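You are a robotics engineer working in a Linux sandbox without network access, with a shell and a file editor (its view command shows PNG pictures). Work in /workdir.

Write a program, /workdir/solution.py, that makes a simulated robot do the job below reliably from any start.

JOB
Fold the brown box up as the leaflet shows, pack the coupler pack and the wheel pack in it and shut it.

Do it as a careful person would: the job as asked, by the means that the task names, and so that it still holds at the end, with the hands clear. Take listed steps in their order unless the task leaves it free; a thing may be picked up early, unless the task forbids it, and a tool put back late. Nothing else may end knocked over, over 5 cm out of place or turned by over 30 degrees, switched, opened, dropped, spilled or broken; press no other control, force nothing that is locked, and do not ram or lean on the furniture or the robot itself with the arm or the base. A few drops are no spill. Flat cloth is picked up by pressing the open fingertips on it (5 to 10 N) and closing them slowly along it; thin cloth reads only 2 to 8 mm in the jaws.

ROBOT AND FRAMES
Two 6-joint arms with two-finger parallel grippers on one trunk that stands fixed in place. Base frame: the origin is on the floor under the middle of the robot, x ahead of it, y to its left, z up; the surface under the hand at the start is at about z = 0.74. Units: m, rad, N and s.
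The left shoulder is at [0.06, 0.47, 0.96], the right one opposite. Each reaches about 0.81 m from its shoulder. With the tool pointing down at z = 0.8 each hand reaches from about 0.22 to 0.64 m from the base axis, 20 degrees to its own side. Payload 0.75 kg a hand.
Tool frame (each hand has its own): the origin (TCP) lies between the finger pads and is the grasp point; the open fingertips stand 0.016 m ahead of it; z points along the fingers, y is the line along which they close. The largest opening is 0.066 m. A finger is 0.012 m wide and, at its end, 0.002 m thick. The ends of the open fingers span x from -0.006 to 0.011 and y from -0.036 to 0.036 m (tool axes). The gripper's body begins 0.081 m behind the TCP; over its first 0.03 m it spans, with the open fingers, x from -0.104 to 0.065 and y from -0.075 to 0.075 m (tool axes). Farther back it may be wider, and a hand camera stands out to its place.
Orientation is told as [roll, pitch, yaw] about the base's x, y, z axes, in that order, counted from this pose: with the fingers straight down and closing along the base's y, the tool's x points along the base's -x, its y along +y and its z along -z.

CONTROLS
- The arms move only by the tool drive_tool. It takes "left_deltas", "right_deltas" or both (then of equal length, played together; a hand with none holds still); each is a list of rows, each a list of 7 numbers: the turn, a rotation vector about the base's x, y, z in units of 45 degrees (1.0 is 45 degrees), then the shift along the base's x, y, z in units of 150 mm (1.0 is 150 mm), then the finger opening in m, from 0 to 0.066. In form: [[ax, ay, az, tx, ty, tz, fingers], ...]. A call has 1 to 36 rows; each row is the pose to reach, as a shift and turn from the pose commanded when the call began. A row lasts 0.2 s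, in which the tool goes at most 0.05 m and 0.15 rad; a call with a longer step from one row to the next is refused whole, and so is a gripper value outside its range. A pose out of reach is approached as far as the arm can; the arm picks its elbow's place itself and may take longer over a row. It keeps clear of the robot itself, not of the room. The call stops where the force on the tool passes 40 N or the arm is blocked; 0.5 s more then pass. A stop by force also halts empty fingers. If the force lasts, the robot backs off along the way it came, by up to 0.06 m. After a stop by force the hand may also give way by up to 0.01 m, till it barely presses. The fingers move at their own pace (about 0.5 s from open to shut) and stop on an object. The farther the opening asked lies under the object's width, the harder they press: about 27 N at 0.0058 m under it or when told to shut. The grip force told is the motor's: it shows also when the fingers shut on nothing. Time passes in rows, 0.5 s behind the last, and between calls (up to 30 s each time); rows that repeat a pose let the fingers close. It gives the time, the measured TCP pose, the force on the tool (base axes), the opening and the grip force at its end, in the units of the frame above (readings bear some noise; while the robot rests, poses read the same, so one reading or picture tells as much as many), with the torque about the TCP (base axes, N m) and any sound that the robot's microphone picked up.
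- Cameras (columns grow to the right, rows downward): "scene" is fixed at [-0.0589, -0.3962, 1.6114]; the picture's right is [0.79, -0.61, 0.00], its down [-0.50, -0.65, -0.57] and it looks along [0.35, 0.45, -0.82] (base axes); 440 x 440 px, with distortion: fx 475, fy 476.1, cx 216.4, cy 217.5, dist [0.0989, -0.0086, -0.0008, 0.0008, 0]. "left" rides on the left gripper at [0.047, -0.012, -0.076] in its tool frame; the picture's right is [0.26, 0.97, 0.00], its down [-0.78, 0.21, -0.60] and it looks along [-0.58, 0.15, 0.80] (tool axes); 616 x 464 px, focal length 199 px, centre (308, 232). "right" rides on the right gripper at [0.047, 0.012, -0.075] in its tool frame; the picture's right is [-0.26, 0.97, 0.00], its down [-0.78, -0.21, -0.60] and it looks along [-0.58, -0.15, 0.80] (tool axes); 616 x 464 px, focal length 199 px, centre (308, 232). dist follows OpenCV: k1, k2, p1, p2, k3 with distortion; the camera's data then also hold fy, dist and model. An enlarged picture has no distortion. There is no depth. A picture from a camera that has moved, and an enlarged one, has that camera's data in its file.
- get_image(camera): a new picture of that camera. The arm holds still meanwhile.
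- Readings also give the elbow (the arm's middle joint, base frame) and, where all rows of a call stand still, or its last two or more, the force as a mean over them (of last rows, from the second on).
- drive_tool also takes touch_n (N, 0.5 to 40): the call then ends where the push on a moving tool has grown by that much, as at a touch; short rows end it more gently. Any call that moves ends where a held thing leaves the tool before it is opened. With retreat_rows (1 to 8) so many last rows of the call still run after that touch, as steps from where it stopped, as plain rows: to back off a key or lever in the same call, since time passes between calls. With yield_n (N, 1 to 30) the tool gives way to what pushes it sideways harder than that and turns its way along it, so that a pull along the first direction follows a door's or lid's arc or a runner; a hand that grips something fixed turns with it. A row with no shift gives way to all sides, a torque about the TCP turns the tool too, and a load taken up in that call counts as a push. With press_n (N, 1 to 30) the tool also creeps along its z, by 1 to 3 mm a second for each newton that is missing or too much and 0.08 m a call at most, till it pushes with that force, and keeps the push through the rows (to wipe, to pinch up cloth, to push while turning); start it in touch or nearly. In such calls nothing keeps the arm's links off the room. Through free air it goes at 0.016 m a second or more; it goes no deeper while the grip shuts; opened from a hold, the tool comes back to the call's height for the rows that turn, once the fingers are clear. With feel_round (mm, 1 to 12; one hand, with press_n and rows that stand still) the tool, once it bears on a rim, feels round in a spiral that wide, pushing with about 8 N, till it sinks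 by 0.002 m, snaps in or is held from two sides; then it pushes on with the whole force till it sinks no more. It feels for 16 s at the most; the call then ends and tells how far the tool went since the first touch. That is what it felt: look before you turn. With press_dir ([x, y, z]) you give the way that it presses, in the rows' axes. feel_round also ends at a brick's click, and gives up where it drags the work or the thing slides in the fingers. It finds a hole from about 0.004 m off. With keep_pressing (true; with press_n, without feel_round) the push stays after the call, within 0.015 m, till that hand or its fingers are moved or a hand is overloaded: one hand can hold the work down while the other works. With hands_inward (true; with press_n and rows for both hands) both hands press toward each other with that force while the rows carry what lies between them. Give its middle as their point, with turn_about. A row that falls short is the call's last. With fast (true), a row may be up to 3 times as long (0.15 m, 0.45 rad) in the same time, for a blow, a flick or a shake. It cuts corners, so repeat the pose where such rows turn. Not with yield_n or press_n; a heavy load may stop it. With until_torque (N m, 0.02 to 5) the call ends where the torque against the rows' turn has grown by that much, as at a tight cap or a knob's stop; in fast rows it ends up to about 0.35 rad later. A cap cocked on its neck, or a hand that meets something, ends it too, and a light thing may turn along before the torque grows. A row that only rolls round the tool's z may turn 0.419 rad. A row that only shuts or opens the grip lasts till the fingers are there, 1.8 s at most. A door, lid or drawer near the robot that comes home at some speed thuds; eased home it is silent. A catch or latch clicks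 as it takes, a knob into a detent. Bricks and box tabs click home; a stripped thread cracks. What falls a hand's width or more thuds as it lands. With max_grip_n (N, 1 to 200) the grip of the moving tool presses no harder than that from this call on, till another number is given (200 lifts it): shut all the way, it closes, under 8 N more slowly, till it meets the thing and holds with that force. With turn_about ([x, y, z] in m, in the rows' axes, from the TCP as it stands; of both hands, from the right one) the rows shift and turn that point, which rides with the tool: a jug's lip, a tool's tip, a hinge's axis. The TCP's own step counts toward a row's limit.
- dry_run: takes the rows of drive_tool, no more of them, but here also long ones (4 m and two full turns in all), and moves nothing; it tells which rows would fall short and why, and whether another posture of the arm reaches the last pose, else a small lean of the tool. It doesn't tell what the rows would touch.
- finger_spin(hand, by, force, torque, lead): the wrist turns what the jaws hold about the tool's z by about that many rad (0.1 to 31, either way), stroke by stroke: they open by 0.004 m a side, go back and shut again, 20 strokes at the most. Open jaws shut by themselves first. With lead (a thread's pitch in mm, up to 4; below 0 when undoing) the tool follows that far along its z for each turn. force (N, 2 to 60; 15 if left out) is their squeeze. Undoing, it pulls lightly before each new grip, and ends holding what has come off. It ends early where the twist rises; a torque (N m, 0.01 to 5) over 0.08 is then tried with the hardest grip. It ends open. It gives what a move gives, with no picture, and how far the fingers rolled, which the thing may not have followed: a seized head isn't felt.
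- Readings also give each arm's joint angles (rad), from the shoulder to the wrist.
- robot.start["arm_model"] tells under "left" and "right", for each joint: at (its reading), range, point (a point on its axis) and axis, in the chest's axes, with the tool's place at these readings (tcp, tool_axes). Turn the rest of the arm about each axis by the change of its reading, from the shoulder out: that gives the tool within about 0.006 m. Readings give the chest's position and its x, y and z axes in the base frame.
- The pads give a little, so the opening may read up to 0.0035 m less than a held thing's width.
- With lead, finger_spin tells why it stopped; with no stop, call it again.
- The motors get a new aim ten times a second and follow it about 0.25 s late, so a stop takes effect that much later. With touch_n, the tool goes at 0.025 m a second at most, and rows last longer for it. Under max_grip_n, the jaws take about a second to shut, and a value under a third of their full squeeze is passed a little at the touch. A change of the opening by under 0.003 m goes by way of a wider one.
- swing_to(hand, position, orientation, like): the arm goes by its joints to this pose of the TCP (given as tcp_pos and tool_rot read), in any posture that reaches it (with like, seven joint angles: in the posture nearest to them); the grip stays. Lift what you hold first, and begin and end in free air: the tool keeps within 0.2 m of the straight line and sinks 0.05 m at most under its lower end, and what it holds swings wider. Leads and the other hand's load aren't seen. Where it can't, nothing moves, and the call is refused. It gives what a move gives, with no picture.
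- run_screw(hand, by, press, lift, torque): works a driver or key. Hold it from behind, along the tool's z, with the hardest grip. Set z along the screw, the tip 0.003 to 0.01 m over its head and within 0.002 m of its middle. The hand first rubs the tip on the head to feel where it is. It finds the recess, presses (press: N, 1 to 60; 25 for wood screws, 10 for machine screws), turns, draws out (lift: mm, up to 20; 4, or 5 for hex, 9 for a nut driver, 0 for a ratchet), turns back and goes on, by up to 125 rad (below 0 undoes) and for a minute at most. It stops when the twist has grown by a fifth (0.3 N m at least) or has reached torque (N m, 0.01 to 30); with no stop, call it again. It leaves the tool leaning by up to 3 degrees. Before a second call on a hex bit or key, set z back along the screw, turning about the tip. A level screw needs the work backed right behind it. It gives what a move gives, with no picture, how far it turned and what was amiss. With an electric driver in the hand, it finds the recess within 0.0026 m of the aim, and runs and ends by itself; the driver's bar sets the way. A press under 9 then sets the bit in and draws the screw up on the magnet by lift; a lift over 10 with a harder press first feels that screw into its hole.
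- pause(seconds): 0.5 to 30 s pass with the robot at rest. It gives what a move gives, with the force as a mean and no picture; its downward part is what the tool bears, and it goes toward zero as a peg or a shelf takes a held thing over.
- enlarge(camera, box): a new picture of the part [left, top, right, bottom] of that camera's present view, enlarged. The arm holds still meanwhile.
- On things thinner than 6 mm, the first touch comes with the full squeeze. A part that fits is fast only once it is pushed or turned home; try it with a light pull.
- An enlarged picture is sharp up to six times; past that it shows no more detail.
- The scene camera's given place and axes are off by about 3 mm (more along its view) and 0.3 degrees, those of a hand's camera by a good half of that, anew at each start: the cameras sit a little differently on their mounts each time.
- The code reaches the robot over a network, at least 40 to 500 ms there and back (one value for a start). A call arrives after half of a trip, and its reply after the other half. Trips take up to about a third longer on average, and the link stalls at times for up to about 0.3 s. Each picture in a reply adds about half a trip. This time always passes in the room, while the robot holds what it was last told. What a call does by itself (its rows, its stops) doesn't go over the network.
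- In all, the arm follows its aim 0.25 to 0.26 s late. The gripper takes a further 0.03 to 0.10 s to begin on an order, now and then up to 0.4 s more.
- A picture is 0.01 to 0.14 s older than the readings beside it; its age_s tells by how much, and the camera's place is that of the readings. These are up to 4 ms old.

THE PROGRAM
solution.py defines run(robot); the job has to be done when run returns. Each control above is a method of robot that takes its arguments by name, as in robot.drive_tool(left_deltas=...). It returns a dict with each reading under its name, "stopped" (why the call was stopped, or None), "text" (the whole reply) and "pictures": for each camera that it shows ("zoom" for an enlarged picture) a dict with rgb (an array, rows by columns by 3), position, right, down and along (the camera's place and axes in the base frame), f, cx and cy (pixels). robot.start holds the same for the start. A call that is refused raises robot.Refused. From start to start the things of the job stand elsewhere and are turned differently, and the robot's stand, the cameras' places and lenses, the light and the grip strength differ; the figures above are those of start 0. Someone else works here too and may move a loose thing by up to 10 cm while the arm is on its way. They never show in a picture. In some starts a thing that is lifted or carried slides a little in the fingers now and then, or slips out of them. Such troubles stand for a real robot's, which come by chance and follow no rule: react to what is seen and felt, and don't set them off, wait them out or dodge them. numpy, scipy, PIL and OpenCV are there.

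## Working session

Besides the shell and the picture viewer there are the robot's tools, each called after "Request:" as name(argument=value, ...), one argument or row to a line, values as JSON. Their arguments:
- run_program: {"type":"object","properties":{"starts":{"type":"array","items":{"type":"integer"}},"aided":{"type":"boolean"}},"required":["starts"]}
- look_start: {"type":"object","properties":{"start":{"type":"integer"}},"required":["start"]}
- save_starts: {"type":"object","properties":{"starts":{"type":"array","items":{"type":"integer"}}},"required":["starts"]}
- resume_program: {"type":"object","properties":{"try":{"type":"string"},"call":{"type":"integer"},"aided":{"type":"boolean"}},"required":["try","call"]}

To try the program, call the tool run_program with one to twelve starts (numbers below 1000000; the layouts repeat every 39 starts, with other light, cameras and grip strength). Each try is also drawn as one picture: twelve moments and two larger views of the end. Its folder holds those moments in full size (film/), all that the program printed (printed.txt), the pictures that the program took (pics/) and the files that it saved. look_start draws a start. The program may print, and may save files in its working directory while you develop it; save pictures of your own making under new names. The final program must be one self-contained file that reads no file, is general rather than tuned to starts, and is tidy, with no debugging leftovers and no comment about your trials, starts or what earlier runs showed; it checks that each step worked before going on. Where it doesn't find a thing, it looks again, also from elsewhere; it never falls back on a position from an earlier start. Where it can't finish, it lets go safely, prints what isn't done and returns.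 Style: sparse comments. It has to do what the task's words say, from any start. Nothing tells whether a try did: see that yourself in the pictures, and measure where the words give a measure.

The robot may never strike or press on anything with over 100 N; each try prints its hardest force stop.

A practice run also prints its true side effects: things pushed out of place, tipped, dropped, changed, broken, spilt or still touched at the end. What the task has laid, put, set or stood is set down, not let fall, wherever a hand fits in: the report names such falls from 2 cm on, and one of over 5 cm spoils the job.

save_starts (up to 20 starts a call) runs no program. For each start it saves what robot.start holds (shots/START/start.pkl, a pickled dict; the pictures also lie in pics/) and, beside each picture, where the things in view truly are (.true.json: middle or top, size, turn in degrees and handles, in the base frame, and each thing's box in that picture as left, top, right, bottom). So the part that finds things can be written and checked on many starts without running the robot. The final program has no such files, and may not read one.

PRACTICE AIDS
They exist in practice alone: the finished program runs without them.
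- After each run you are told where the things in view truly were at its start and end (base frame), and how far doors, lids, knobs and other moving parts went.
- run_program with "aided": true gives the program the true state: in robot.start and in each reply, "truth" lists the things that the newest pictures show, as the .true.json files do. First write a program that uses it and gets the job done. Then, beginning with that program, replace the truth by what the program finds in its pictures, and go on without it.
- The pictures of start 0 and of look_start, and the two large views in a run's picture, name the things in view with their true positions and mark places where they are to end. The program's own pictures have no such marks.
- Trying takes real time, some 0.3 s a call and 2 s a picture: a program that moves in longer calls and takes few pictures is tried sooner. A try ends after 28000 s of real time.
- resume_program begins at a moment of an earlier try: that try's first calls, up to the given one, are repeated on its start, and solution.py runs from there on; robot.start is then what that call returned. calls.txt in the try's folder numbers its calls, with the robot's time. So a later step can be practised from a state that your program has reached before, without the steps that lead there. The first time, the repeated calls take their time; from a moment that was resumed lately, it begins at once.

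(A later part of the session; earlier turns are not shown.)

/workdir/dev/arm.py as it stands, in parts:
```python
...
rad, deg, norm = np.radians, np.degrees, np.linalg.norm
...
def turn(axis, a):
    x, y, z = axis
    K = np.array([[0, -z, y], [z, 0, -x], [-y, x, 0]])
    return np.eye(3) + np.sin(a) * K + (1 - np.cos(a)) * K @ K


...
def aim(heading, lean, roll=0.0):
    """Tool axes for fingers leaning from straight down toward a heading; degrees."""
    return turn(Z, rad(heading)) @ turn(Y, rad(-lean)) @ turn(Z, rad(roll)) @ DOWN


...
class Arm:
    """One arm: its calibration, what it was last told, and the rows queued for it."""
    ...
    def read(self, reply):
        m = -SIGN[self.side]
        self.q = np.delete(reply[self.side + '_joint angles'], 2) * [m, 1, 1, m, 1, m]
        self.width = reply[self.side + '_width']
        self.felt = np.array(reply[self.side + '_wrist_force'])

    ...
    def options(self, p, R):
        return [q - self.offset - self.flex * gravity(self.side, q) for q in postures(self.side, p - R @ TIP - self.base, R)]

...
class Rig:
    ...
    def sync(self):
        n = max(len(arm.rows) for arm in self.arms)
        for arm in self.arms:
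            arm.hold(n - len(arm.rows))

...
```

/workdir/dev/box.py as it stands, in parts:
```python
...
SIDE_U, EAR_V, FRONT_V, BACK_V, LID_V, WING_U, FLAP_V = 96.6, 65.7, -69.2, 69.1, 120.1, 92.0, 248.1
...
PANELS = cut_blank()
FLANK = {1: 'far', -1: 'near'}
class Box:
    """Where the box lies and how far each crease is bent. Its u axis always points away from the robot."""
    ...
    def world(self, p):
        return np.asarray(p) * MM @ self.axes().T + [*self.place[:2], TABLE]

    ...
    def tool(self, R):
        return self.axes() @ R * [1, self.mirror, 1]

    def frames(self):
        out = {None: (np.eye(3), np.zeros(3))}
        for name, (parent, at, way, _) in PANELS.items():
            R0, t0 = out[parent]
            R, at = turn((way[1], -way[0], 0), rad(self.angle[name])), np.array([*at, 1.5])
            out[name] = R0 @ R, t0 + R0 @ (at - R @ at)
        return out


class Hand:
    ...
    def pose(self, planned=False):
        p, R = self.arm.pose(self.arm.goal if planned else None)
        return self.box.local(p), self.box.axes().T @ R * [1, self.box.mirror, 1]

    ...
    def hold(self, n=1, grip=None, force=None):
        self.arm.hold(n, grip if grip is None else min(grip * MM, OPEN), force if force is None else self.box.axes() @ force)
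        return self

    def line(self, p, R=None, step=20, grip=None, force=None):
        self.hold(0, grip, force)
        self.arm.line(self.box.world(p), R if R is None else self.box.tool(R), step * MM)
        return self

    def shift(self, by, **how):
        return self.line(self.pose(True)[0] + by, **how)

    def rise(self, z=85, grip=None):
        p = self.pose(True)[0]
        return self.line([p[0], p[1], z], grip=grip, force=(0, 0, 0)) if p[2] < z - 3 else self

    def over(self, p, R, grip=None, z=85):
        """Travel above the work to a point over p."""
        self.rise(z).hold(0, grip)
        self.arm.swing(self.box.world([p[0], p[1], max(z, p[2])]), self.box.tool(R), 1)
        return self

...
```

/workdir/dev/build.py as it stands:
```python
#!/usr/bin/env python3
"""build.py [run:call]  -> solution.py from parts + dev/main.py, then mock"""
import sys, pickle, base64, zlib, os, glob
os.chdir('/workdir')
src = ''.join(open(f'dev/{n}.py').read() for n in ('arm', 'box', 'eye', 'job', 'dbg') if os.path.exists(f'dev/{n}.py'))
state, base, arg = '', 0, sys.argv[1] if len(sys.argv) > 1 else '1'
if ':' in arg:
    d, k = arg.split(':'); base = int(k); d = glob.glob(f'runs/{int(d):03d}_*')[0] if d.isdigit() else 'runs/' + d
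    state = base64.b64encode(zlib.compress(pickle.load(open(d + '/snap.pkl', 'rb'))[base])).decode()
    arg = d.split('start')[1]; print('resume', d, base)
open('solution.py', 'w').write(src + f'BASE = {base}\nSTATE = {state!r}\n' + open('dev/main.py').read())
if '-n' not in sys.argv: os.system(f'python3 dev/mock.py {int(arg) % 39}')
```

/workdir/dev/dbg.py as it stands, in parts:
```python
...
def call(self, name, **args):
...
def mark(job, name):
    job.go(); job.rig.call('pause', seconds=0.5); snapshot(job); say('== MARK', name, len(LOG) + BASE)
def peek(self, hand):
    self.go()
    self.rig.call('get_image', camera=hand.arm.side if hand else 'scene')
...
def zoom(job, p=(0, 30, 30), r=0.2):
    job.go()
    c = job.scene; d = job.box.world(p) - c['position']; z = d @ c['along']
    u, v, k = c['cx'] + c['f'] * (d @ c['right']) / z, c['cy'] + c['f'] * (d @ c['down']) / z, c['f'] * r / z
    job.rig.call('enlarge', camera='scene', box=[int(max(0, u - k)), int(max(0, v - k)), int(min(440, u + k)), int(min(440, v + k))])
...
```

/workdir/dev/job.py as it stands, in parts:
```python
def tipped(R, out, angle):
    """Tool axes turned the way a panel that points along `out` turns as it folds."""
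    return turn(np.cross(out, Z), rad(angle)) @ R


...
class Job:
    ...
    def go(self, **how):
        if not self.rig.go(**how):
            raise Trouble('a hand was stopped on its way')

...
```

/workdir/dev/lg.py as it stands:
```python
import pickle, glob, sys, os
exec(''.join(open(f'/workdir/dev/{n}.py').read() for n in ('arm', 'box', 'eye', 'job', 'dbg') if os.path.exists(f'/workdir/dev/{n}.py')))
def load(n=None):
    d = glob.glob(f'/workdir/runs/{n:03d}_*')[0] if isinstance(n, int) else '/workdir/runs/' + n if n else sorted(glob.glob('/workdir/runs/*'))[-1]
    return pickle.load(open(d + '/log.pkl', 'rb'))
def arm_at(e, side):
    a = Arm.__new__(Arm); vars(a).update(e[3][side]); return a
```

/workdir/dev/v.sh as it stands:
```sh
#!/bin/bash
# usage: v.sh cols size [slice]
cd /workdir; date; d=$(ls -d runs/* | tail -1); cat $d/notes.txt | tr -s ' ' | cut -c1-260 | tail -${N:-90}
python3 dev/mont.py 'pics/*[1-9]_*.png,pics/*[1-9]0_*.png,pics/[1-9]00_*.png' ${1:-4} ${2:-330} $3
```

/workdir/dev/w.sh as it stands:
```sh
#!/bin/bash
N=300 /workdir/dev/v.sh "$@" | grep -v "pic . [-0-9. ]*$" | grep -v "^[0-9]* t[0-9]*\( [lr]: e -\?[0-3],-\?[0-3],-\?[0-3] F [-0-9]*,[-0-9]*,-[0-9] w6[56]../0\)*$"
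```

View /workdir/dev/b.png

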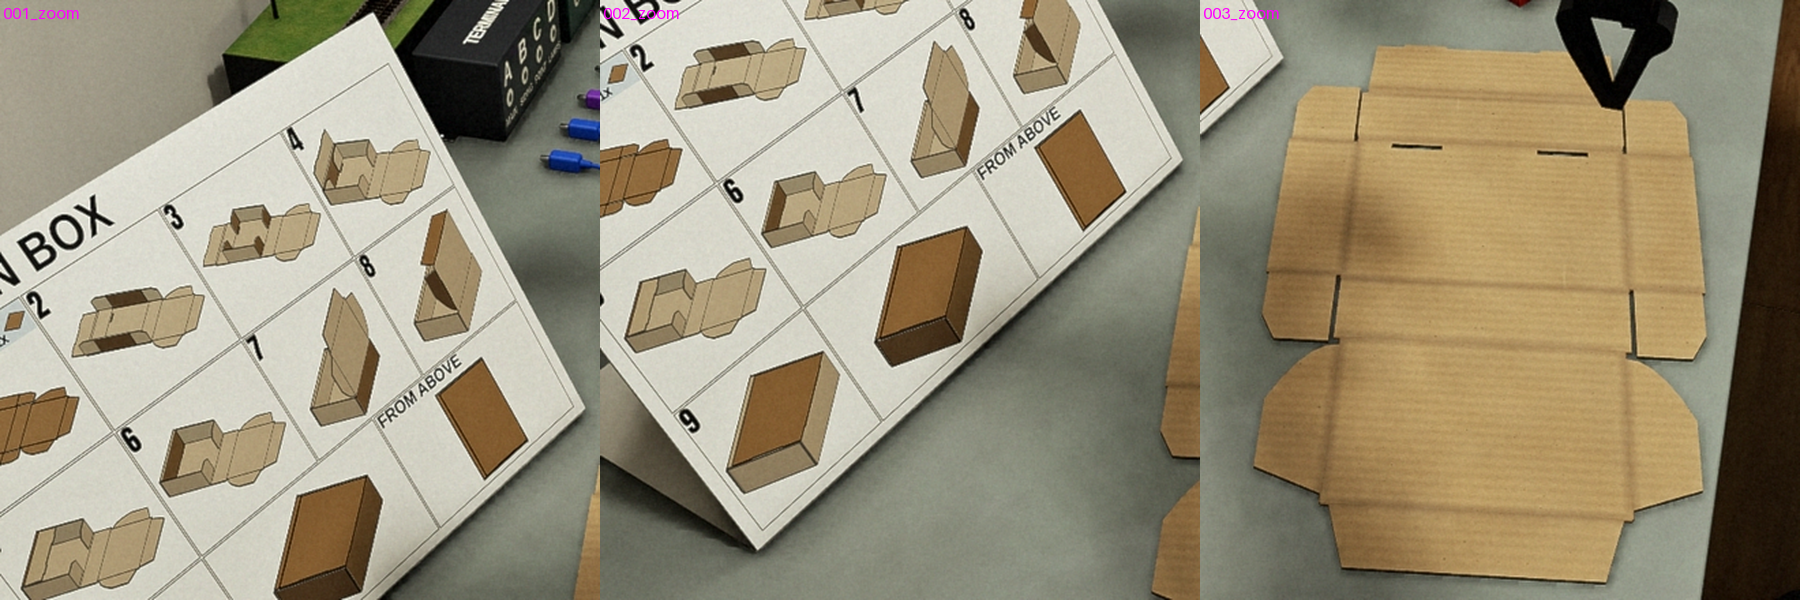

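View /workdir/dev/a.png

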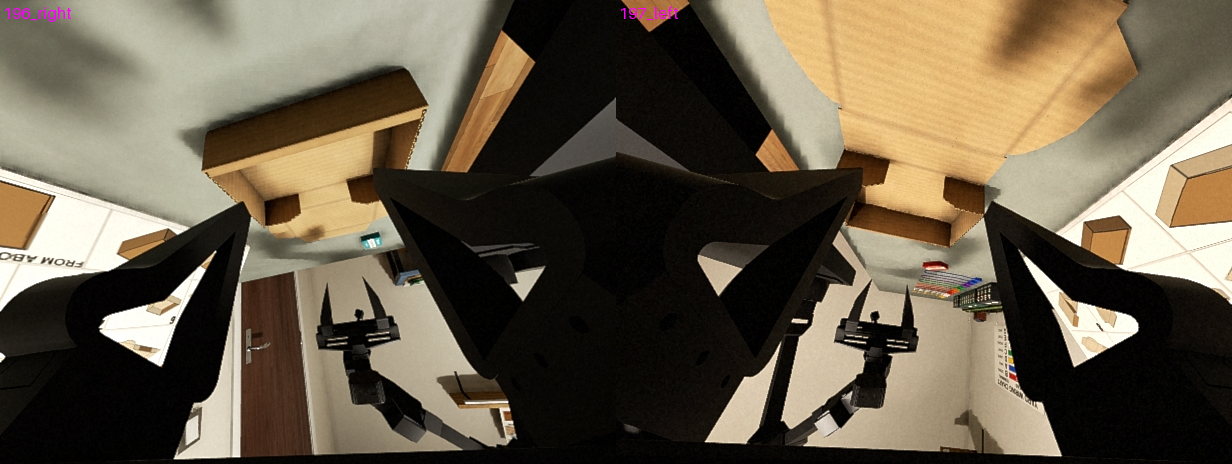

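```bash
cd /workdir; grep -n "t[0-9]* .*back=\|back=" runs/03[4-6]_start1/notes.txt | head -5
python3 - <<'E'
import re
s=open('dev/box.py').read()
s=s.replace('''    def frames(self):
        out = {None: (np.eye(3), np.zeros(3))}
        for name, (parent, at, way, _) in PANELS.items():
            R0, t0 = out[parent]
            R, at = turn((way[1], -way[0], 0), rad(self.angle[name])), np.array([*at, 1.5])
            out[name] = R0 @ R, t0 + R0 @ (at - R @ at)
        return out
''','''    def frames(self, bent=()):
        out, angle = {None: (np.eye(3), np.zeros(3))}, {**self.angle, **dict(bent)}
        for name, (parent, at, way, _) in PANELS.items():
            R0, t0 = out[parent]
            R, at = turn((way[1], -way[0], 0), rad(angle[name])), np.array([*at, 1.5])
            out[name] = R0 @ R, t0 + R0 @ (at - R @ at)
        return out

    def clasp(self, name, spot, heading, roll, bent=()):
        """The pose of a hand that has a panel between its jaws; spot and heading as on the flat blank."""
        R, t = self.frames(bent)[name]
        return R @ [*spot, 1.5] + t, R @ aim(heading, 90, roll)
''')
s=s.replace('''    def rise(self, z=85''','''    def trace(self, path, **how):
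        for p, R in path:
            self.line(p, R, **how)
        return self

    def back(self, by):
        return self.shift(-by * self.pose(True)[1][:, 2])

    def rise(self, z=85''')
open('dev/box.py','w').write(s)
E
cat > /tmp/t1.py <<'E'
import sys; sys.path.insert(0,'/workdir/dev')
from lg import *
np.set_printoptions(precision=2)
st=pickle.load(open('/workdir/shots/1/start.pkl','rb'))
arm=Arm('left',st)
for place in [(0.37,0,0),(0.35,-0.06,0),(0.35,-0.06,-0.3)]:
  box=Box(*place,1); box.angle['back']=45
  print(place)
  for s in (1,-1):
    for roll in (-90*s,90*s):
        n=FLANK[s]+' wing'; out=[]
        for w,b in ((0,0),(50,0),(100,0),(50,45),(100,45),(158,45)):
            p,R=box.clasp(n,(s*122,208),-90-b*s,roll,{n:w})
            o=[q for q in arm.options(box.world(p),box.tool(R)) if q[4]>0]
            out.append(str(o[0][2:]) if o else 'X')
        print(s,roll,*out)
E
python3 /tmp/t1.py
```

```text
runs/034_start1/notes.txt:46:  62 pic r 373 -2 -4.8 fs=90 ffe=143 fbe=-17 back=-1
runs/034_start1/notes.txt:54:  75 pic l 374 -1 -5.1 fs=91 fbe=151 back=0
runs/034_start1/notes.txt:63:  89 pic r 367 -22 -4.0 t40 ns=89 front=35 top=4 inner=2 back=-1
runs/034_start1/notes.txt:71:  99 pic r 372 -2 -5.3 fs=87 ffe=94 nfe=92 front=91 top=73 inner=13 back=0
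runs/035_start1/notes.txt:2:  99 pic r 372 -2 -5.3 fs=88 front=11 top=11 inner=0 back=0
(0.37, 0, 0)
1 -90 [ 1.63 -1.01  0.9  -2.82] [ 1.64 -1.01  0.89 -1.99] [ 1.73 -1.03  0.86 -1.1 ] [ 0.47 -0.35  1.92 -2.65] [ 1.37  0.08  1.1  -2.19] [2.14 1.92 0.27 2.98]
1 90 [ 1.59 -1.    0.92  0.3 ] [ 1.61 -0.99  0.9   1.12] [ 1.72 -1.03  0.86  2.01] X [1.35 0.08 1.11 0.94] [ 2.14  1.91  0.28 -0.17]
-1 90 [ 2.49 -1.61  0.59  0.78] [ 2.43 -1.5   0.58 -0.24] [ 2.35 -1.42  0.61 -1.18] [ 2.21  0.7   0.65 -2.83] [ 1.79 -0.11  1.11 -2.55] [ 1.63 -0.66  1.47 -2.76]
-1 -90 [ 2.52 -1.64  0.58 -2.35] [ 2.43 -1.5   0.57  2.87] [ 2.33 -1.39  0.6   1.92] [2.19 0.7  0.66 0.3 ] [ 1.76 -0.11  1.12  0.58] [ 1.59 -0.67  1.47  0.37]
(0.35, -0.06, 0)
1 -90 [ 1.6  -1.04  0.82 -2.91] [ 1.6  -1.02  0.81 -2.09] [ 1.68 -1.05  0.77 -1.21] X [ 1.21  0.09  1.18 -2.3 ] X
1 90 [ 1.56 -1.02  0.83  0.22] [ 1.57 -1.    0.82  1.02] [ 1.67 -1.04  0.77  1.91] X [1.17 0.09 1.2  0.83] [2.   1.56 0.37 0.07]
-1 90 [ 2.39 -1.75  0.47  0.73] [ 2.32 -1.6   0.46 -0.32] [ 2.26 -1.49  0.49 -1.27] [ 2.01  0.65  0.75 -2.86] [ 1.62 -0.12  1.16 -2.67] [ 1.53 -0.73  1.43 -2.87]
-1 -90 [ 2.41 -1.79  0.46 -2.39] [ 2.32 -1.59  0.45  2.79] [ 2.23 -1.45  0.49  1.81] [1.99 0.65 0.76 0.27] [ 1.58 -0.12  1.17  0.46] [ 1.49 -0.73  1.44  0.26]
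(0.35, -0.06, -0.3)
1 -90 X [ 1.   -0.84  1.2  -2.17] [ 1.15 -0.86  1.14 -1.26] X [ 0.83  0.05  1.33 -1.95] [ 1.85  1.33  0.03 -2.49]
1 90 [ 0.88 -0.83  1.24  0.09] [ 0.94 -0.83  1.21  0.94] [ 1.14 -0.86  1.14  1.87] X [0.8  0.05 1.35 1.17] [1.86 1.62 0.05 0.35]
-1 90 [ 2.16 -1.19  0.81  0.63] [ 2.1  -1.15  0.82 -0.34] [ 2.02 -1.11  0.84 -1.27] [ 2.13  0.57  0.49 -2.34] [ 1.53 -0.08  1.23 -2.29] [ 1.09 -0.56  1.78 -2.76]
-1 -90 [ 2.19 -1.21  0.8  -2.5 ] [ 2.12 -1.15  0.81  2.78] [ 2.   -1.1   0.85  1.84] [2.12 0.58 0.5  0.77] [ 1.5  -0.08  1.24  0.84] [ 1.04 -0.57  1.79  0.36]
```

```bash
cd /workdir; cat > dev/main.py <<'E'
Job.look = true_look
def main(job):
    fore, rear, box = job.fore, job.rear, job.box
    R = aim(90, 0, -90); p = np.array([0, FRONT_V + 3.3, 16]); hinge = FRONT_V * Y
    tilt = lambda p, R, a: (hinge + tipped(p - hinge, Y, a), tipped(R, Y, a))
    spot = (0, 225)
    def lid(t, back, lid=0, lean=0):
        q, Q = box.clasp('lid', spot, -90, 90, dict(back=back, lid=lid))
        return tilt(q, tipped(Q, Y, lean), t)
    q, Q = lid(20, -6, -2, 18)
    rear.over(q - 90 * Q[:, 2], Q, 66, z=130)
    fore.over(p, R, 26).line(p); job.go()
    fore.hold(3, grip=0).trace(tilt(p, R, a) for a in np.linspace(0, 20, 6))
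    job.zoom((0, 100, 60), 0.25); job.peek(rear)
    rear.line(q, Q); job.peek(rear)
    rear.hold(3, grip=0); job.zoom((0, 100, 60), 0.25)
    for t in np.linspace(0, 1, 6):
        fore.line(*tilt(p, R, 20 - 20 * t)); rear.line(*lid(20 - 20 * t, -6 + 41 * t, -2 + 2 * t, 18 - 18 * t)); job.rig.sync()
    fore.hold(1, force=-8 * Z)
    job.zoom((0, 100, 60), 0.25)
    rear.trace(lid(0, a) for a in np.linspace(35, 92, 10))
    job.zoom((0, 100, 60), 0.25); job.peek(rear)
    job.rig.call('pause', seconds=4)
    rear.trace(lid(0, a) for a in np.linspace(92, 45, 8)); job.go()
    rear.hold(2, grip=50).back(90)
    job.zoom((0, 100, 60), 0.25); job.look(rear)
    mark(job, 'back')
E
dev/build.py 39:157
```

```text
zoom:619 hands -3@9/10
:670 hands -3@0/8
mock ok, 24 s
resume runs/039_start1 157
```

Request:
resume_program(
  try="039_start1",
  call=157,
  aided=true,
)

```text
start 1: the program ran to its end; ended at 404 s after 19 calls; force stops 0; side effects: spares box front is still touched; spares box inner is still touched; picture: runs/040_start1/film.png
truly, at the start (base frame, m): brown box middle [0.357, -0.009, 0.741], turned -8.0 degrees; coupler pack middle [0.313, 0.369, 0.748], turned 94.0 degrees; brown box inside top [0.357, -0.008, 0.743], turned -8.0 degrees; wheel pack middle [0.481, -0.398, 0.748], turned 45.0 degrees; brown box inner wall middle [0.337, -0.16, 0.741], turned to -0.0 degrees (shut 90.0, open 0.0); brown box right front ear middle [0.465, -0.12, 0.741], turned to -0.0 degrees (shut 90.0, open 0.0); brown box wall top middle [0.34, -0.132, 0.741], turned to -0.0 degrees (shut 90.0, open 0.0); brown box front wall middle [0.344, -0.103, 0.741], turned to -0.0 degrees (shut 90.0, open 0.0); brown box back wall middle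 [0.37, 0.084, 0.741], turned to -0.0 degrees (shut 90.0, open 0.0); brown box lid middle [0.382, 0.173, 0.741], turned to -0.0 degrees (shut 90.0, open 0.0); brown box right side middle [0.478, -0.026, 0.741], turned to 0.0 degrees (shut 90.0, open 0.0); brown box left back ear middle [0.249, 0.1, 0.741], turned to 0.0 degrees (shut 90.0, open 0.0); brown box left lid wing middle [0.272, 0.191, 0.741], turned to 0.0 degrees (shut 90.0, open 0.0); brown box left front ear middle [0.223, -0.087, 0.741], turned to -0.0 degrees (shut 90.0, open 0.0); brown box lid flap middle [0.393, 0.257, 0.741], turned to 0.0 degrees (shut 90.0, open 0.0); brown box left side middle [0.236, 0.007, 0.741], turned to 0.0 degrees (shut 90.0, open 0.0)
truly, at the end (base frame, m): brown box middle [0.369, -0.009, 0.741], turned -6.0 degrees; coupler pack middle [0.313, 0.369, 0.748], turned 94.0 degrees; brown box inside top [0.37, -0.007, 0.743], turned -6.0 degrees; wheel pack middle [0.481, -0.398, 0.748], turned 45.0 degrees; brown box inner wall middle [0.363, -0.071, 0.769], turned to 100.3 degrees (shut 90.0, open 0.0); brown box front wall middle [0.362, -0.078, 0.767], turned to 89.7 degrees (shut 90.0, open 0.0); brown box wall top middle [0.363, -0.074, 0.793], turned to 80.1 degrees (shut 90.0, open 0.0); brown box lid flap middle [0.392, 0.212, 0.871], turned to 1.4 degrees (shut 90.0, open 0.0); brown box left front ear middle [0.296, -0.067, 0.767], turned to 89.6 degrees (shut 90.0, open 0.0); brown box right side middle [0.466, -0.019, 0.767], turned to 89.4 degrees (shut 90.0, open 0.0); brown box left side middle [0.273, 0.001, 0.767], turned to 89.4 degrees (shut 90.0, open 0.0); brown box right back ear middle [0.444, 0.05, 0.767], turned to 89.3 degrees (shut 90.0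, open 0.0); brown box left back ear middle [0.308, 0.064, 0.767], turned to 88.9 degrees (shut 90.0, open 0.0); brown box lid middle [0.385, 0.148, 0.816], turned to 0.4 degrees (shut 90.0, open 0.0); brown box back wall middle [0.378, 0.08, 0.758], turned to 39.8 degrees (shut 90.0, open 0.0); brown box right lid wing middle [0.496, 0.139, 0.818], turned to 0.2 degrees (shut 90.0, open 0.0)
truly, parts that move: brown box inner wall turns from 90 (shut) to 0 (open) degrees: -0 at the start, -0 to 109.9 on the way, 100.3 at the end; brown box right front ear turns from 90 (shut) to 0 (open) degrees: -0 at the start, -0 to -0 on the way, -0 at the end; brown box wall top turns from 90 (shut) to 0 (open) degrees: -0 at the start, -0 to 80.5 on the way, 80.1 at the end; brown box front wall turns from 90 (shut) to 0 (open) degrees: -0 at the start, -0 to 90.4 on the way, 89.7 at the end; brown box back wall turns from 90 (shut) to 0 (open) degrees: -0 at the start, -5.3 to 85.9 on the way, 39.8 at the end; brown box lid turns from 90 (shut) to 0 (open) degrees: -0 at the start, -0.1 to 12.2 on the way, 0.4 at the end; brown box right side turns from 90 (shut) to 0 (open) degrees: 0 at the start, 0 to 89.9 on the way, 89.4 at the end; brown box left back ear turns from 90 (shut) to 0 (open) degrees: 0 at the start, 0 to 89.3 on the way, 88.9 at the end
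```

```bash
cd /workdir; dev/w.sh 4 330
```

```text
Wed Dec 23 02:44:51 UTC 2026
158 t382 l: e -2,-1,-0 F 2,0,2 w66.0/0 r: e -1,0,3 F 0,0,2 w26.0/0
159 t385 r: e -1,1,3 F 5,6,-4 w8.3/30
 160 pic s 369 -13 -6.0 t20 back=-1
 161 pic l 369 -13 -6.0 t20 
162 t387 l: e 1,-0,1 F -6,2,5 w66.0/0
 163 pic l 369 -13 -6.0 t20 
164 t388 l: e 3,-4,3 F -4,0,6 w3.7/30
 165 pic s 369 -13 -6.0 t16 inner=101 back=-5 lid=10 flap=4
166 t390 l: e 2,2,-1 F 0,3,-7 w1.9/30 r: e 1,-0,2 F -3,-7,10 w8.3/30
 167 pic s 370 -9 -6.0 t2 back=22 lid=12 flap=1
168 t393 l: e 2,2,3 F -6,12,-1 w1.9/30
 169 pic s 370 -9 -6.0 t1 back=85 lid=7
 170 pic l 370 -9 -6.0 t1 
172 t400 l: e 2,-1,2 F 2,-2,1 w1.9/30
173 t402 l: e 1,-1,-0 F 0,-1,-5 w49.8/0
 174 pic s 369 -9 -5.8 back=40 lid=0
== MARK back 176
9
```

View /workdir/dev/a.png

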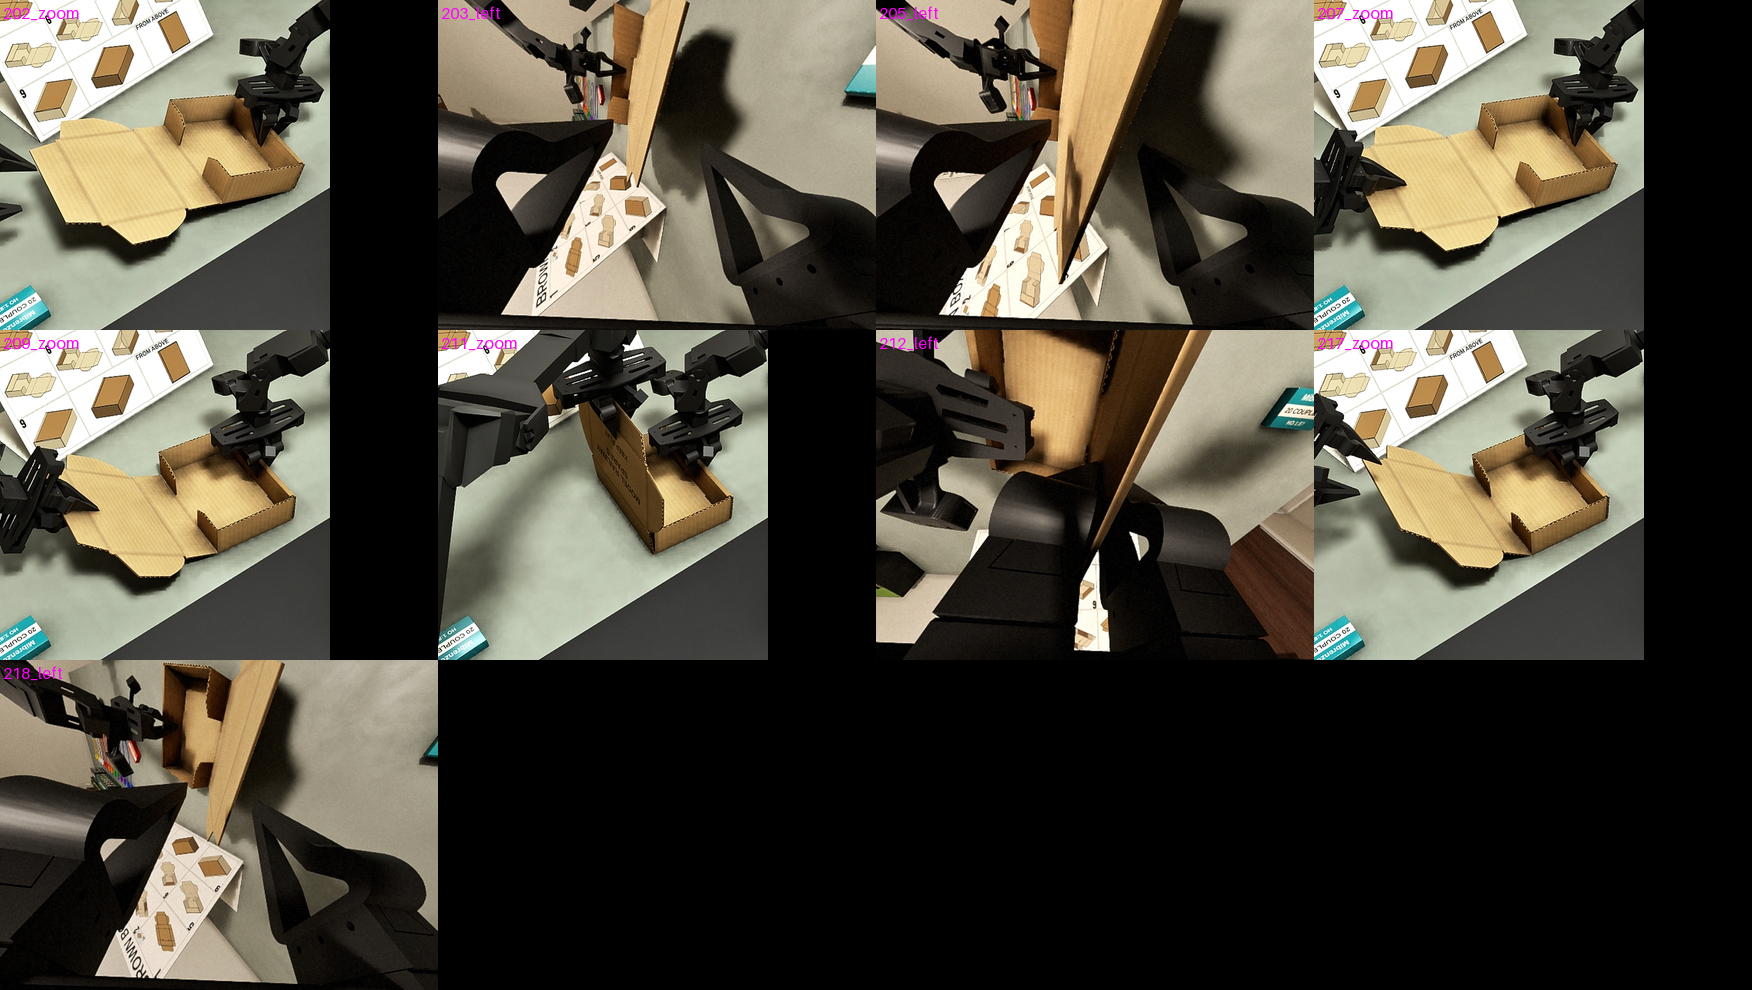

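```bash
cd /workdir; cp dev/main.py dev/old/m_back.py; cat > dev/main.py <<'E'
Job.look = true_look
def main(job):
    fore, rear, box = job.fore, job.rear, job.box
    Zm = lambda: job.zoom((0, 150, 80), 0.2)
    for s, beta in ((1, 0), (-1, 30)):
        n = FLANK[s] + ' wing'
        at = lambda w, b=0: box.clasp(n, (s * 125, 206), -90 - b * s, 90, {n: w})
        p, R = at(0)
        rear.line(p - 100 * R[:, 2], R, step=30, grip=50).line(p, R); job.go()
        rear.hold(2, grip=0).trace(at(w) for w in np.linspace(0, 120, 13)); Zm()
        w0 = 120
        if beta:
            w0 = 62
            rear.trace(at(w) for w in np.linspace(120, w0, 6)).hold(2, grip=12).line(*at(w0, beta)).hold(3, grip=0)
        for w in (140, 155, 168):
            rear.trace(at(a, beta) for a in np.linspace(w0, w, int((w - w0) / 10) + 2)[1:]); Zm(); w0 = w
        job.peek(rear)
        job.rig.call('pause', seconds=4)
        rear.trace(at(w, beta) for w in np.linspace(w0, 95, 7)).hold(2, grip=30).back(100); Zm()
        job.look(rear)
        mark(job, n)
E
dev/build.py 40:176
```

```text
:655 leaf55 -36@9/10
<lambda>/zoom:619 leaf55 -36@0/27
mock ok, 54 s
resume runs/040_start1 176
```

Request:
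resume_program(
  try="040_start1",
  call=176,
  aided=true,
)

```text
start 1: the program ran to its end; ended at 415 s after 6 calls; force stops 0; side effects: spares box front is still touched; spares box inner is still touched; spares box right dust is still touched; spares box lid is still touched; spares box flap is still touched; picture: runs/041_start1/film.png
truly, at the start (base frame, m): brown box middle [0.357, -0.009, 0.741], turned -8.0 degrees; coupler pack middle [0.313, 0.369, 0.748], turned 94.0 degrees; brown box inside top [0.357, -0.008, 0.743], turned -8.0 degrees; wheel pack middle [0.481, -0.398, 0.748], turned 45.0 degrees; brown box inner wall middle [0.337, -0.16, 0.741], turned to -0.0 degrees (shut 90.0, open 0.0); brown box right front ear middle [0.465, -0.12, 0.741], turned to -0.0 degrees (shut 90.0, open 0.0); brown box wall top middle [0.34, -0.132, 0.741], turned to -0.0 degrees (shut 90.0, open 0.0); brown box front wall middle [0.344, -0.103, 0.741], turned to -0.0 degrees (shut 90.0, open 0.0); brown box back wall middle [0.37, 0.084, 0.741], turned to -0.0 degrees (shut 90.0, open 0.0); brown box lid middle [0.382, 0.173, 0.741], turned to -0.0 degrees (shut 90.0, open 0.0); brown box right side middle [0.478, -0.026, 0.741], turned to 0.0 degrees (shut 90.0, open 0.0); brown box left back ear middle [0.249, 0.1, 0.741], turned to 0.0 degrees (shut 90.0, open 0.0); brown box left lid wing middle [0.272, 0.191, 0.741], turned to 0.0 degrees (shut 90.0, open 0.0); brown box left front ear middle [0.223, -0.087, 0.741], turned to -0.0 degrees (shut 90.0, open 0.0); brown box lid flap middle [0.393, 0.257, 0.741], turned to 0.0 degrees (shut 90.0, open 0.0); brown box left side middle [0.236, 0.007, 0.741], turned to 0.0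 degrees (shut 90.0, open 0.0)
truly, at the end (base frame, m): brown box middle [0.37, -0.008, 0.742], turned -6.0 degrees; coupler pack middle [0.313, 0.369, 0.748], turned 94.0 degrees; brown box inside top [0.37, -0.007, 0.743], turned -6.0 degrees; wheel pack middle [0.481, -0.398, 0.748], turned 45.0 degrees; brown box inner wall middle [0.363, -0.071, 0.769], turned to 100.3 degrees (shut 90.0, open 0.0); brown box front wall middle [0.362, -0.077, 0.767], turned to 89.9 degrees (shut 90.0, open 0.0); brown box wall top middle [0.363, -0.074, 0.793], turned to 80.2 degrees (shut 90.0, open 0.0); brown box right lid wing middle [0.463, 0.139, 0.823], turned to 141.6 degrees (shut 90.0, open 0.0); brown box left front ear middle [0.295, -0.067, 0.767], turned to 89.6 degrees (shut 90.0, open 0.0); brown box lid middle [0.387, 0.152, 0.811], turned to -3.4 degrees (shut 90.0, open 0.0); brown box lid flap middle [0.395, 0.224, 0.853], turned to -23.0 degrees (shut 90.0, open 0.0); brown box right side middle [0.466, -0.019, 0.767], turned to 89.3 degrees (shut 90.0, open 0.0); brown box left side middle [0.273, 0.002, 0.767], turned to 89.4 degrees (shut 90.0, open 0.0); brown box right back ear middle [0.445, 0.05, 0.768], turned to 89.3 degrees (shut 90.0, open 0.0); brown box back wall middle [0.379, 0.08, 0.758], turned to 38.7 degrees (shut 90.0, open 0.0); brown box left back ear middle [0.309, 0.065, 0.768], turned to 88.9 degrees (shut 90.0, open 0.0)
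truly, parts that move: brown box inner wall turns from 90 (shut) to 0 (open) degrees: -0 at the start, -0 to 100.8 on the way, 100.3 at the end; brown box right front ear turns from 90 (shut) to 0 (open) degrees: -0 at the start, -0 to -0 on the way, -0 at the end; brown box wall top turns from 90 (shut) to 0 (open) degrees: -0 at the start, -0 to 80.4 on the way, 80.2 at the end; brown box front wall turns from 90 (shut) to 0 (open) degrees: -0 at the start, -0 to 90.4 on the way, 89.9 at the end; brown box back wall turns from 90 (shut) to 0 (open) degrees: -0 at the start, -5.3 to 85.9 on the way, 38.7 at the end; brown box lid turns from 90 (shut) to 0 (open) degrees: -0 at the start, -3.4 to 12.2 on the way, -3.4 at the end; brown box right side turns from 90 (shut) to 0 (open) degrees: 0 at the start, 0 to 89.4 on the way, 89.3 at the end; brown box left back ear turns from 90 (shut) to 0 (open) degrees: 0 at the start, 0 to 88.9 on the way, 88.9 at the end
```

```bash
cd /workdir; dev/w.sh 5 280
```

```text
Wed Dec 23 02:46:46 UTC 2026
177 t406 l: e 2,-0,3 F -9,4,3 w49.8/0
178 t412 l: e 1,-2,3 F 8,-3,-4 w1.9/30
 179 pic s 369 -8 -5.8 fw=118 flap=-10
180 t414 l: e 3,1,1 F 9,-4,-5 w2.0/30
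 181 pic s 370 -8 -6.1 lid=-1 fw=137 flap=-24
182 t415 l: e 5,-1,3 F 11,-3,-5 w2.4/30 BRANCH left hand out of reach, approached as far as the arm can: row 3 (row 3: joint 6 at its end (1 is at the shoulder); short by 0.002 
Traceback run:634 main:662 <lambda>:650 zoom:619 go:386 | job.go() | Trouble('a hand was stopped on its way') [-0.36, 0.56, 1.74, -1.16, 0.95, 3.02] [0.93, 0.75, 1.42, -0.02, 0.95, 1.01]
2
```

View /workdir/dev/a.png

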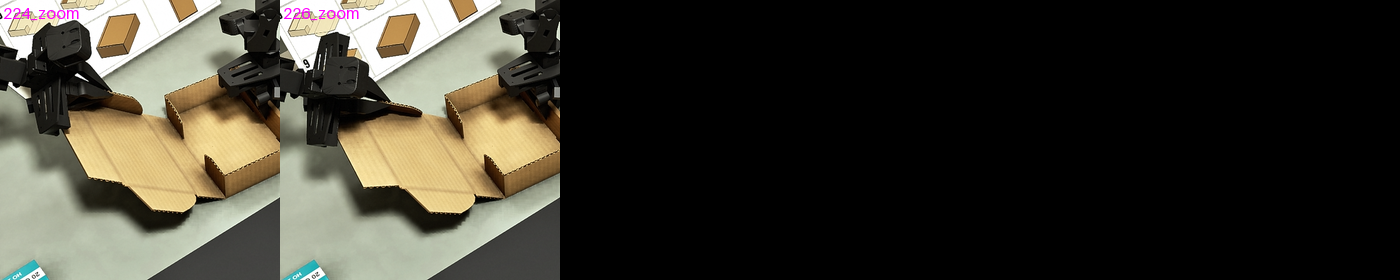

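```bash
cd /workdir; cat > /tmp/t1.py <<'E'
import sys; sys.path.insert(0,'/workdir/dev')
from lg import *
np.set_printoptions(precision=2)
st=pickle.load(open('/workdir/shots/1/start.pkl','rb'))
arm=Arm('left',st)
for place in [(0.37,0,-0.1),(0.35,-0.03,0),(0.35,-0.03,0.15)]:
  box=Box(*place,1); box.angle['back']=40
  print(place)
  for b in (15,22):
   for s in (1,-1):
    for roll in (-90*s,):
        n=FLANK[s]+' wing'; out=[]
        for w in (20,50,90,130,160):
            p,R=box.clasp(n,(s*125,210),-90-b*s,roll,{n:w})
            o=[q for q in arm.options(box.world(p),box.tool(R)) if q[4]>0]
            out.append(str(o[0][2:]) if o else 'X')
        print(b,s,roll,*out)
E
python3 /tmp/t1.py
```

```text
(0.37, 0, -0.1)
15 1 -90 [ 1.12 -0.82  1.37 -2.63] [ 1.23 -0.73  1.24 -2.19] [ 1.5  -0.72  0.97 -1.51] [ 1.79 -0.95  0.7  -0.6 ] [ 1.94 -1.31  0.64  0.3 ]
15 -1 90 [ 2.59 -1.98  0.5   0.83] [ 2.45 -1.39  0.43 -0.3 ] [ 2.24 -0.95  0.65 -1.35] [ 2.09 -0.93  0.9  -1.96] [ 2.04 -1.01  1.03 -2.32]
22 1 -90 [ 0.91 -0.76  1.55 -2.72] [ 1.08 -0.62  1.38 -2.29] [ 1.45 -0.55  0.99 -1.67] [ 1.82 -0.8   0.57 -0.77] [ 2.02 -1.47  0.48  0.41]
22 -1 90 [ 2.63 -2.38  0.4   1.12] [ 2.44 -1.17  0.28 -0.6 ] [ 2.18 -0.69  0.66 -1.64] [ 1.99 -0.77  0.98 -2.12] [ 1.93 -0.89  1.14 -2.42]
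(0.35, -0.03, 0)
15 1 -90 [ 1.4  -0.9   1.18 -2.62] [ 1.47 -0.8   1.06 -2.22] [ 1.67 -0.76  0.81 -1.59] [ 1.93 -1.03  0.53 -0.67] [ 2.08 -1.55  0.48  0.38]
15 -1 90 [ 2.59 -2.64  0.36  1.14] [ 2.45 -1.66  0.22 -0.32] [ 2.28 -1.01  0.47 -1.55] [ 2.18 -1.06  0.73 -2.05] [ 2.16 -1.19  0.86 -2.34]
22 1 -90 [ 1.24 -0.82  1.34 -2.7 ] [ 1.33 -0.67  1.19 -2.34] [ 1.61 -0.56  0.85 -1.79] [ 1.93 -0.79  0.42 -0.94] [ 2.13 -1.8   0.33  0.57]
22 -1 90 X [ 2.42 -0.63  0.09 -1.42] [ 2.2  -0.65  0.52 -1.93] [ 2.07 -0.86  0.83 -2.24] [ 2.06 -1.04  0.98 -2.46]
(0.35, -0.03, 0.15)
15 1 -90 [ 1.69 -1.01  1.   -2.57] [ 1.72 -0.88  0.89 -2.22] [ 1.87 -0.82  0.64 -1.66] [ 2.09 -1.15  0.36 -0.7 ] [ 2.23 -1.95  0.35  0.61]
15 -1 90 [2.57 2.79 0.34 1.68] X [ 2.33 -0.99  0.3  -1.81] [ 2.28 -1.21  0.56 -2.12] [ 2.3  -1.41  0.71 -2.32]
22 1 -90 [ 1.55 -0.91  1.15 -2.66] [ 1.59 -0.73  1.02 -2.36] [ 1.79 -0.57  0.7  -1.92] [ 2.07 -0.7   0.27 -1.19] [ 2.26 -2.45  0.23  1.03]
22 -1 90 [2.54 2.23 0.4  2.13] [2.39 1.   0.17 2.97] [ 2.24 -0.5   0.4  -2.31] [ 2.18 -0.95  0.67 -2.36] [ 2.21 -1.22  0.82 -2.46]
```

```bash
cd /workdir; cat > dev/main.py <<'E'
Job.look = true_look
def main(job):
    fore, rear, box = job.fore, job.rear, job.box
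    Zm = lambda: job.zoom((0, 150, 80), 0.16)
    for s, beta in ((1, 0), (-1, 20)):
        n = FLANK[s] + ' wing'
        at = lambda w: box.clasp(n, (s * 127, 208), -90 - s * np.interp(w, [60, 140], [0, beta]), -90 * s, {n: w})
        p, R = at(0)[0], at(20)[1]
        rear.over(p - 100 * R[:, 2], R, 50).line(p, R); job.go()
        rear.hold(2, grip=0).trace(at(w) for w in np.linspace(20, 140, 13)); Zm()
        w0 = 140
        for w in (152, 164):
            rear.trace(at(a) for a in np.linspace(w0, w, int((w - w0) / 10) + 2)[1:]); Zm(); w0 = w
        job.peek(rear)
        job.rig.call('pause', seconds=6)
        rear.trace(at(w) for w in np.linspace(w0, 95, 7)).hold(2, grip=30).back(100); Zm()
        job.look(rear)
        mark(job, n)
E
dev/build.py 40:176
```

```text
mock ok, 50 s
resume runs/040_start1 176
```

Request:
resume_program(
  try="040_start1",
  call=176,
  aided=true,
)

```text
start 1: the program ran to its end; ended at 457 s after 26 calls; force stops 0; side effects: spares box front is still touched; spares box inner is still touched; picture: runs/042_start1/film.png
truly, at the start (base frame, m): brown box middle [0.357, -0.009, 0.741], turned -8.0 degrees; coupler pack middle [0.313, 0.369, 0.748], turned 94.0 degrees; brown box inside top [0.357, -0.008, 0.743], turned -8.0 degrees; wheel pack middle [0.481, -0.398, 0.748], turned 45.0 degrees; brown box inner wall middle [0.337, -0.16, 0.741], turned to -0.0 degrees (shut 90.0, open 0.0); brown box right front ear middle [0.465, -0.12, 0.741], turned to -0.0 degrees (shut 90.0, open 0.0); brown box wall top middle [0.34, -0.132, 0.741], turned to -0.0 degrees (shut 90.0, open 0.0); brown box front wall middle [0.344, -0.103, 0.741], turned to -0.0 degrees (shut 90.0, open 0.0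); brown box back wall middle [0.37, 0.084, 0.741], turned to -0.0 degrees (shut 90.0, open 0.0); brown box lid middle [0.382, 0.173, 0.741], turned to -0.0 degrees (shut 90.0, open 0.0); brown box right side middle [0.478, -0.026, 0.741], turned to 0.0 degrees (shut 90.0, open 0.0); brown box left back ear middle [0.249, 0.1, 0.741], turned to 0.0 degrees (shut 90.0, open 0.0); brown box left lid wing middle [0.272, 0.191, 0.741], turned to 0.0 degrees (shut 90.0, open 0.0); brown box left front ear middle [0.223, -0.087, 0.741], turned to -0.0 degrees (shut 90.0, open 0.0); brown box lid flap middle [0.393, 0.257, 0.741], turned to 0.0 degrees (shut 90.0, open 0.0); brown box left side middle [0.236, 0.007, 0.741], turned to 0.0 degrees (shut 90.0, open 0.0)
truly, at the end (base frame, m): brown box middle [0.369, -0.008, 0.741], turned -6.0 degrees; coupler pack middle [0.313, 0.369, 0.748], turned 94.0 degrees; brown box inside top [0.369, -0.006, 0.743], turned -6.0 degrees; wheel pack middle [0.481, -0.398, 0.748], turned 45.0 degrees; brown box inner wall middle [0.362, -0.07, 0.768], turned to 99.8 degrees (shut 90.0, open 0.0); brown box front wall middle [0.362, -0.077, 0.767], turned to 89.6 degrees (shut 90.0, open 0.0); brown box wall top middle [0.362, -0.073, 0.793], turned to 80.6 degrees (shut 90.0, open 0.0); brown box left front ear middle [0.295, -0.066, 0.767], turned to 89.6 degrees (shut 90.0, open 0.0); brown box right side middle [0.465, -0.018, 0.767], turned to 89.3 degrees (shut 90.0, open 0.0); brown box lid flap middle [0.394, 0.22, 0.861], turned to -6.0 degrees (shut 90.0, open 0.0); brown box left side middle [0.273, 0.003, 0.767], turned to 89.3 degrees (shut 90.0, open 0.0); brown box left lid wing middle [0.294, 0.153, 0.829], turned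 to 89.3 degrees (shut 90.0, open 0.0); brown box right back ear middle [0.444, 0.051, 0.767], turned to 89.3 degrees (shut 90.0, open 0.0); brown box left back ear middle [0.309, 0.066, 0.767], turned to 88.9 degrees (shut 90.0, open 0.0); brown box back wall middle [0.379, 0.081, 0.758], turned to 38.8 degrees (shut 90.0, open 0.0); brown box lid middle [0.387, 0.152, 0.812], turned to -2.0 degrees (shut 90.0, open 0.0)
truly, parts that move: brown box inner wall turns from 90 (shut) to 0 (open) degrees: -0 at the start, -0 to 100.3 on the way, 99.8 at the end; brown box right front ear turns from 90 (shut) to 0 (open) degrees: -0 at the start, -0 to 90 on the way, 89.6 at the end; brown box wall top turns from 90 (shut) to 0 (open) degrees: -0 at the start, -0 to 80.6 on the way, 80.6 at the end; brown box front wall turns from 90 (shut) to 0 (open) degrees: -0 at the start, -0 to 90.4 on the way, 89.6 at the end; brown box back wall turns from 90 (shut) to 0 (open) degrees: -0 at the start, -0 to 40.1 on the way, 38.8 at the end; brown box lid turns from 90 (shut) to 0 (open) degrees: -0 at the start, -8.2 to 2.5 on the way, -2 at the end; brown box right side turns from 90 (shut) to 0 (open) degrees: 0 at the start, 0 to 89.4 on the way, 89.3 at the end; brown box left back ear turns from 90 (shut) to 0 (open) degrees: 0 at the start, 0 to 88.9 on the way, 88.9 at the end
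```

```bash
cd /workdir; dev/w.sh 6 220
```

```text
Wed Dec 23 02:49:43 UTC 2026
177 t410 l: e 1,-2,3 F -9,4,3 w49.8/0
178 t416 l: e 4,2,1 F 12,-4,-5 w2.4/30
 179 pic s 370 -8 -6.1 lid=-3 fw=135 flap=-26
180 t418 l: e 6,3,1 F 9,-2,-6 w3.7/30
 181 pic s 370 -8 -6.0 t1 lid=-7 fw=141 flap=-22
182 t419 l: e 8,3,3 F 8,-2,-1 w6.5/30
 183 pic s 370 -8 -7.0 t2 back=37 fw=144 flap=-19
 184 pic l 370 -8 -7.0 t2 
186 t431 l: e 0,1,1 F -0,-0,-6 w29.9/0
 187 pic s 369 -8 -6.8 back=40 lid=-2 fw=85 flap=-10
== MARK far wing 189
190 t436 l: e 0,-0,0 F -5,3,4 w50.0/0
191 t442 l: e 2,-1,1 F -7,2,1 w1.9/30
 192 pic s 369 -7 -7.0 t1 ns=89 back=36 lid=2 nw=138 flap=-13
193 t443 l: e 1,-0,1 F -7,3,2 w2.0/30
 194 pic s 369 -7 -6.8 back=38 lid=-2 nw=148 flap=-22
195 t444 l: e -1,0,1 F -9,5,2 w3.9/30
 196 pic s 369 -7 -6.4 lid=-4 nw=151 flap=-18
199 t456 l: e 0,-1,0 F 1,-1,-6 w29.9/0
 200 pic s 369 -8 -6.2 lid=-2 nw=89 flap=-6
== MARK near wing 202
12
```

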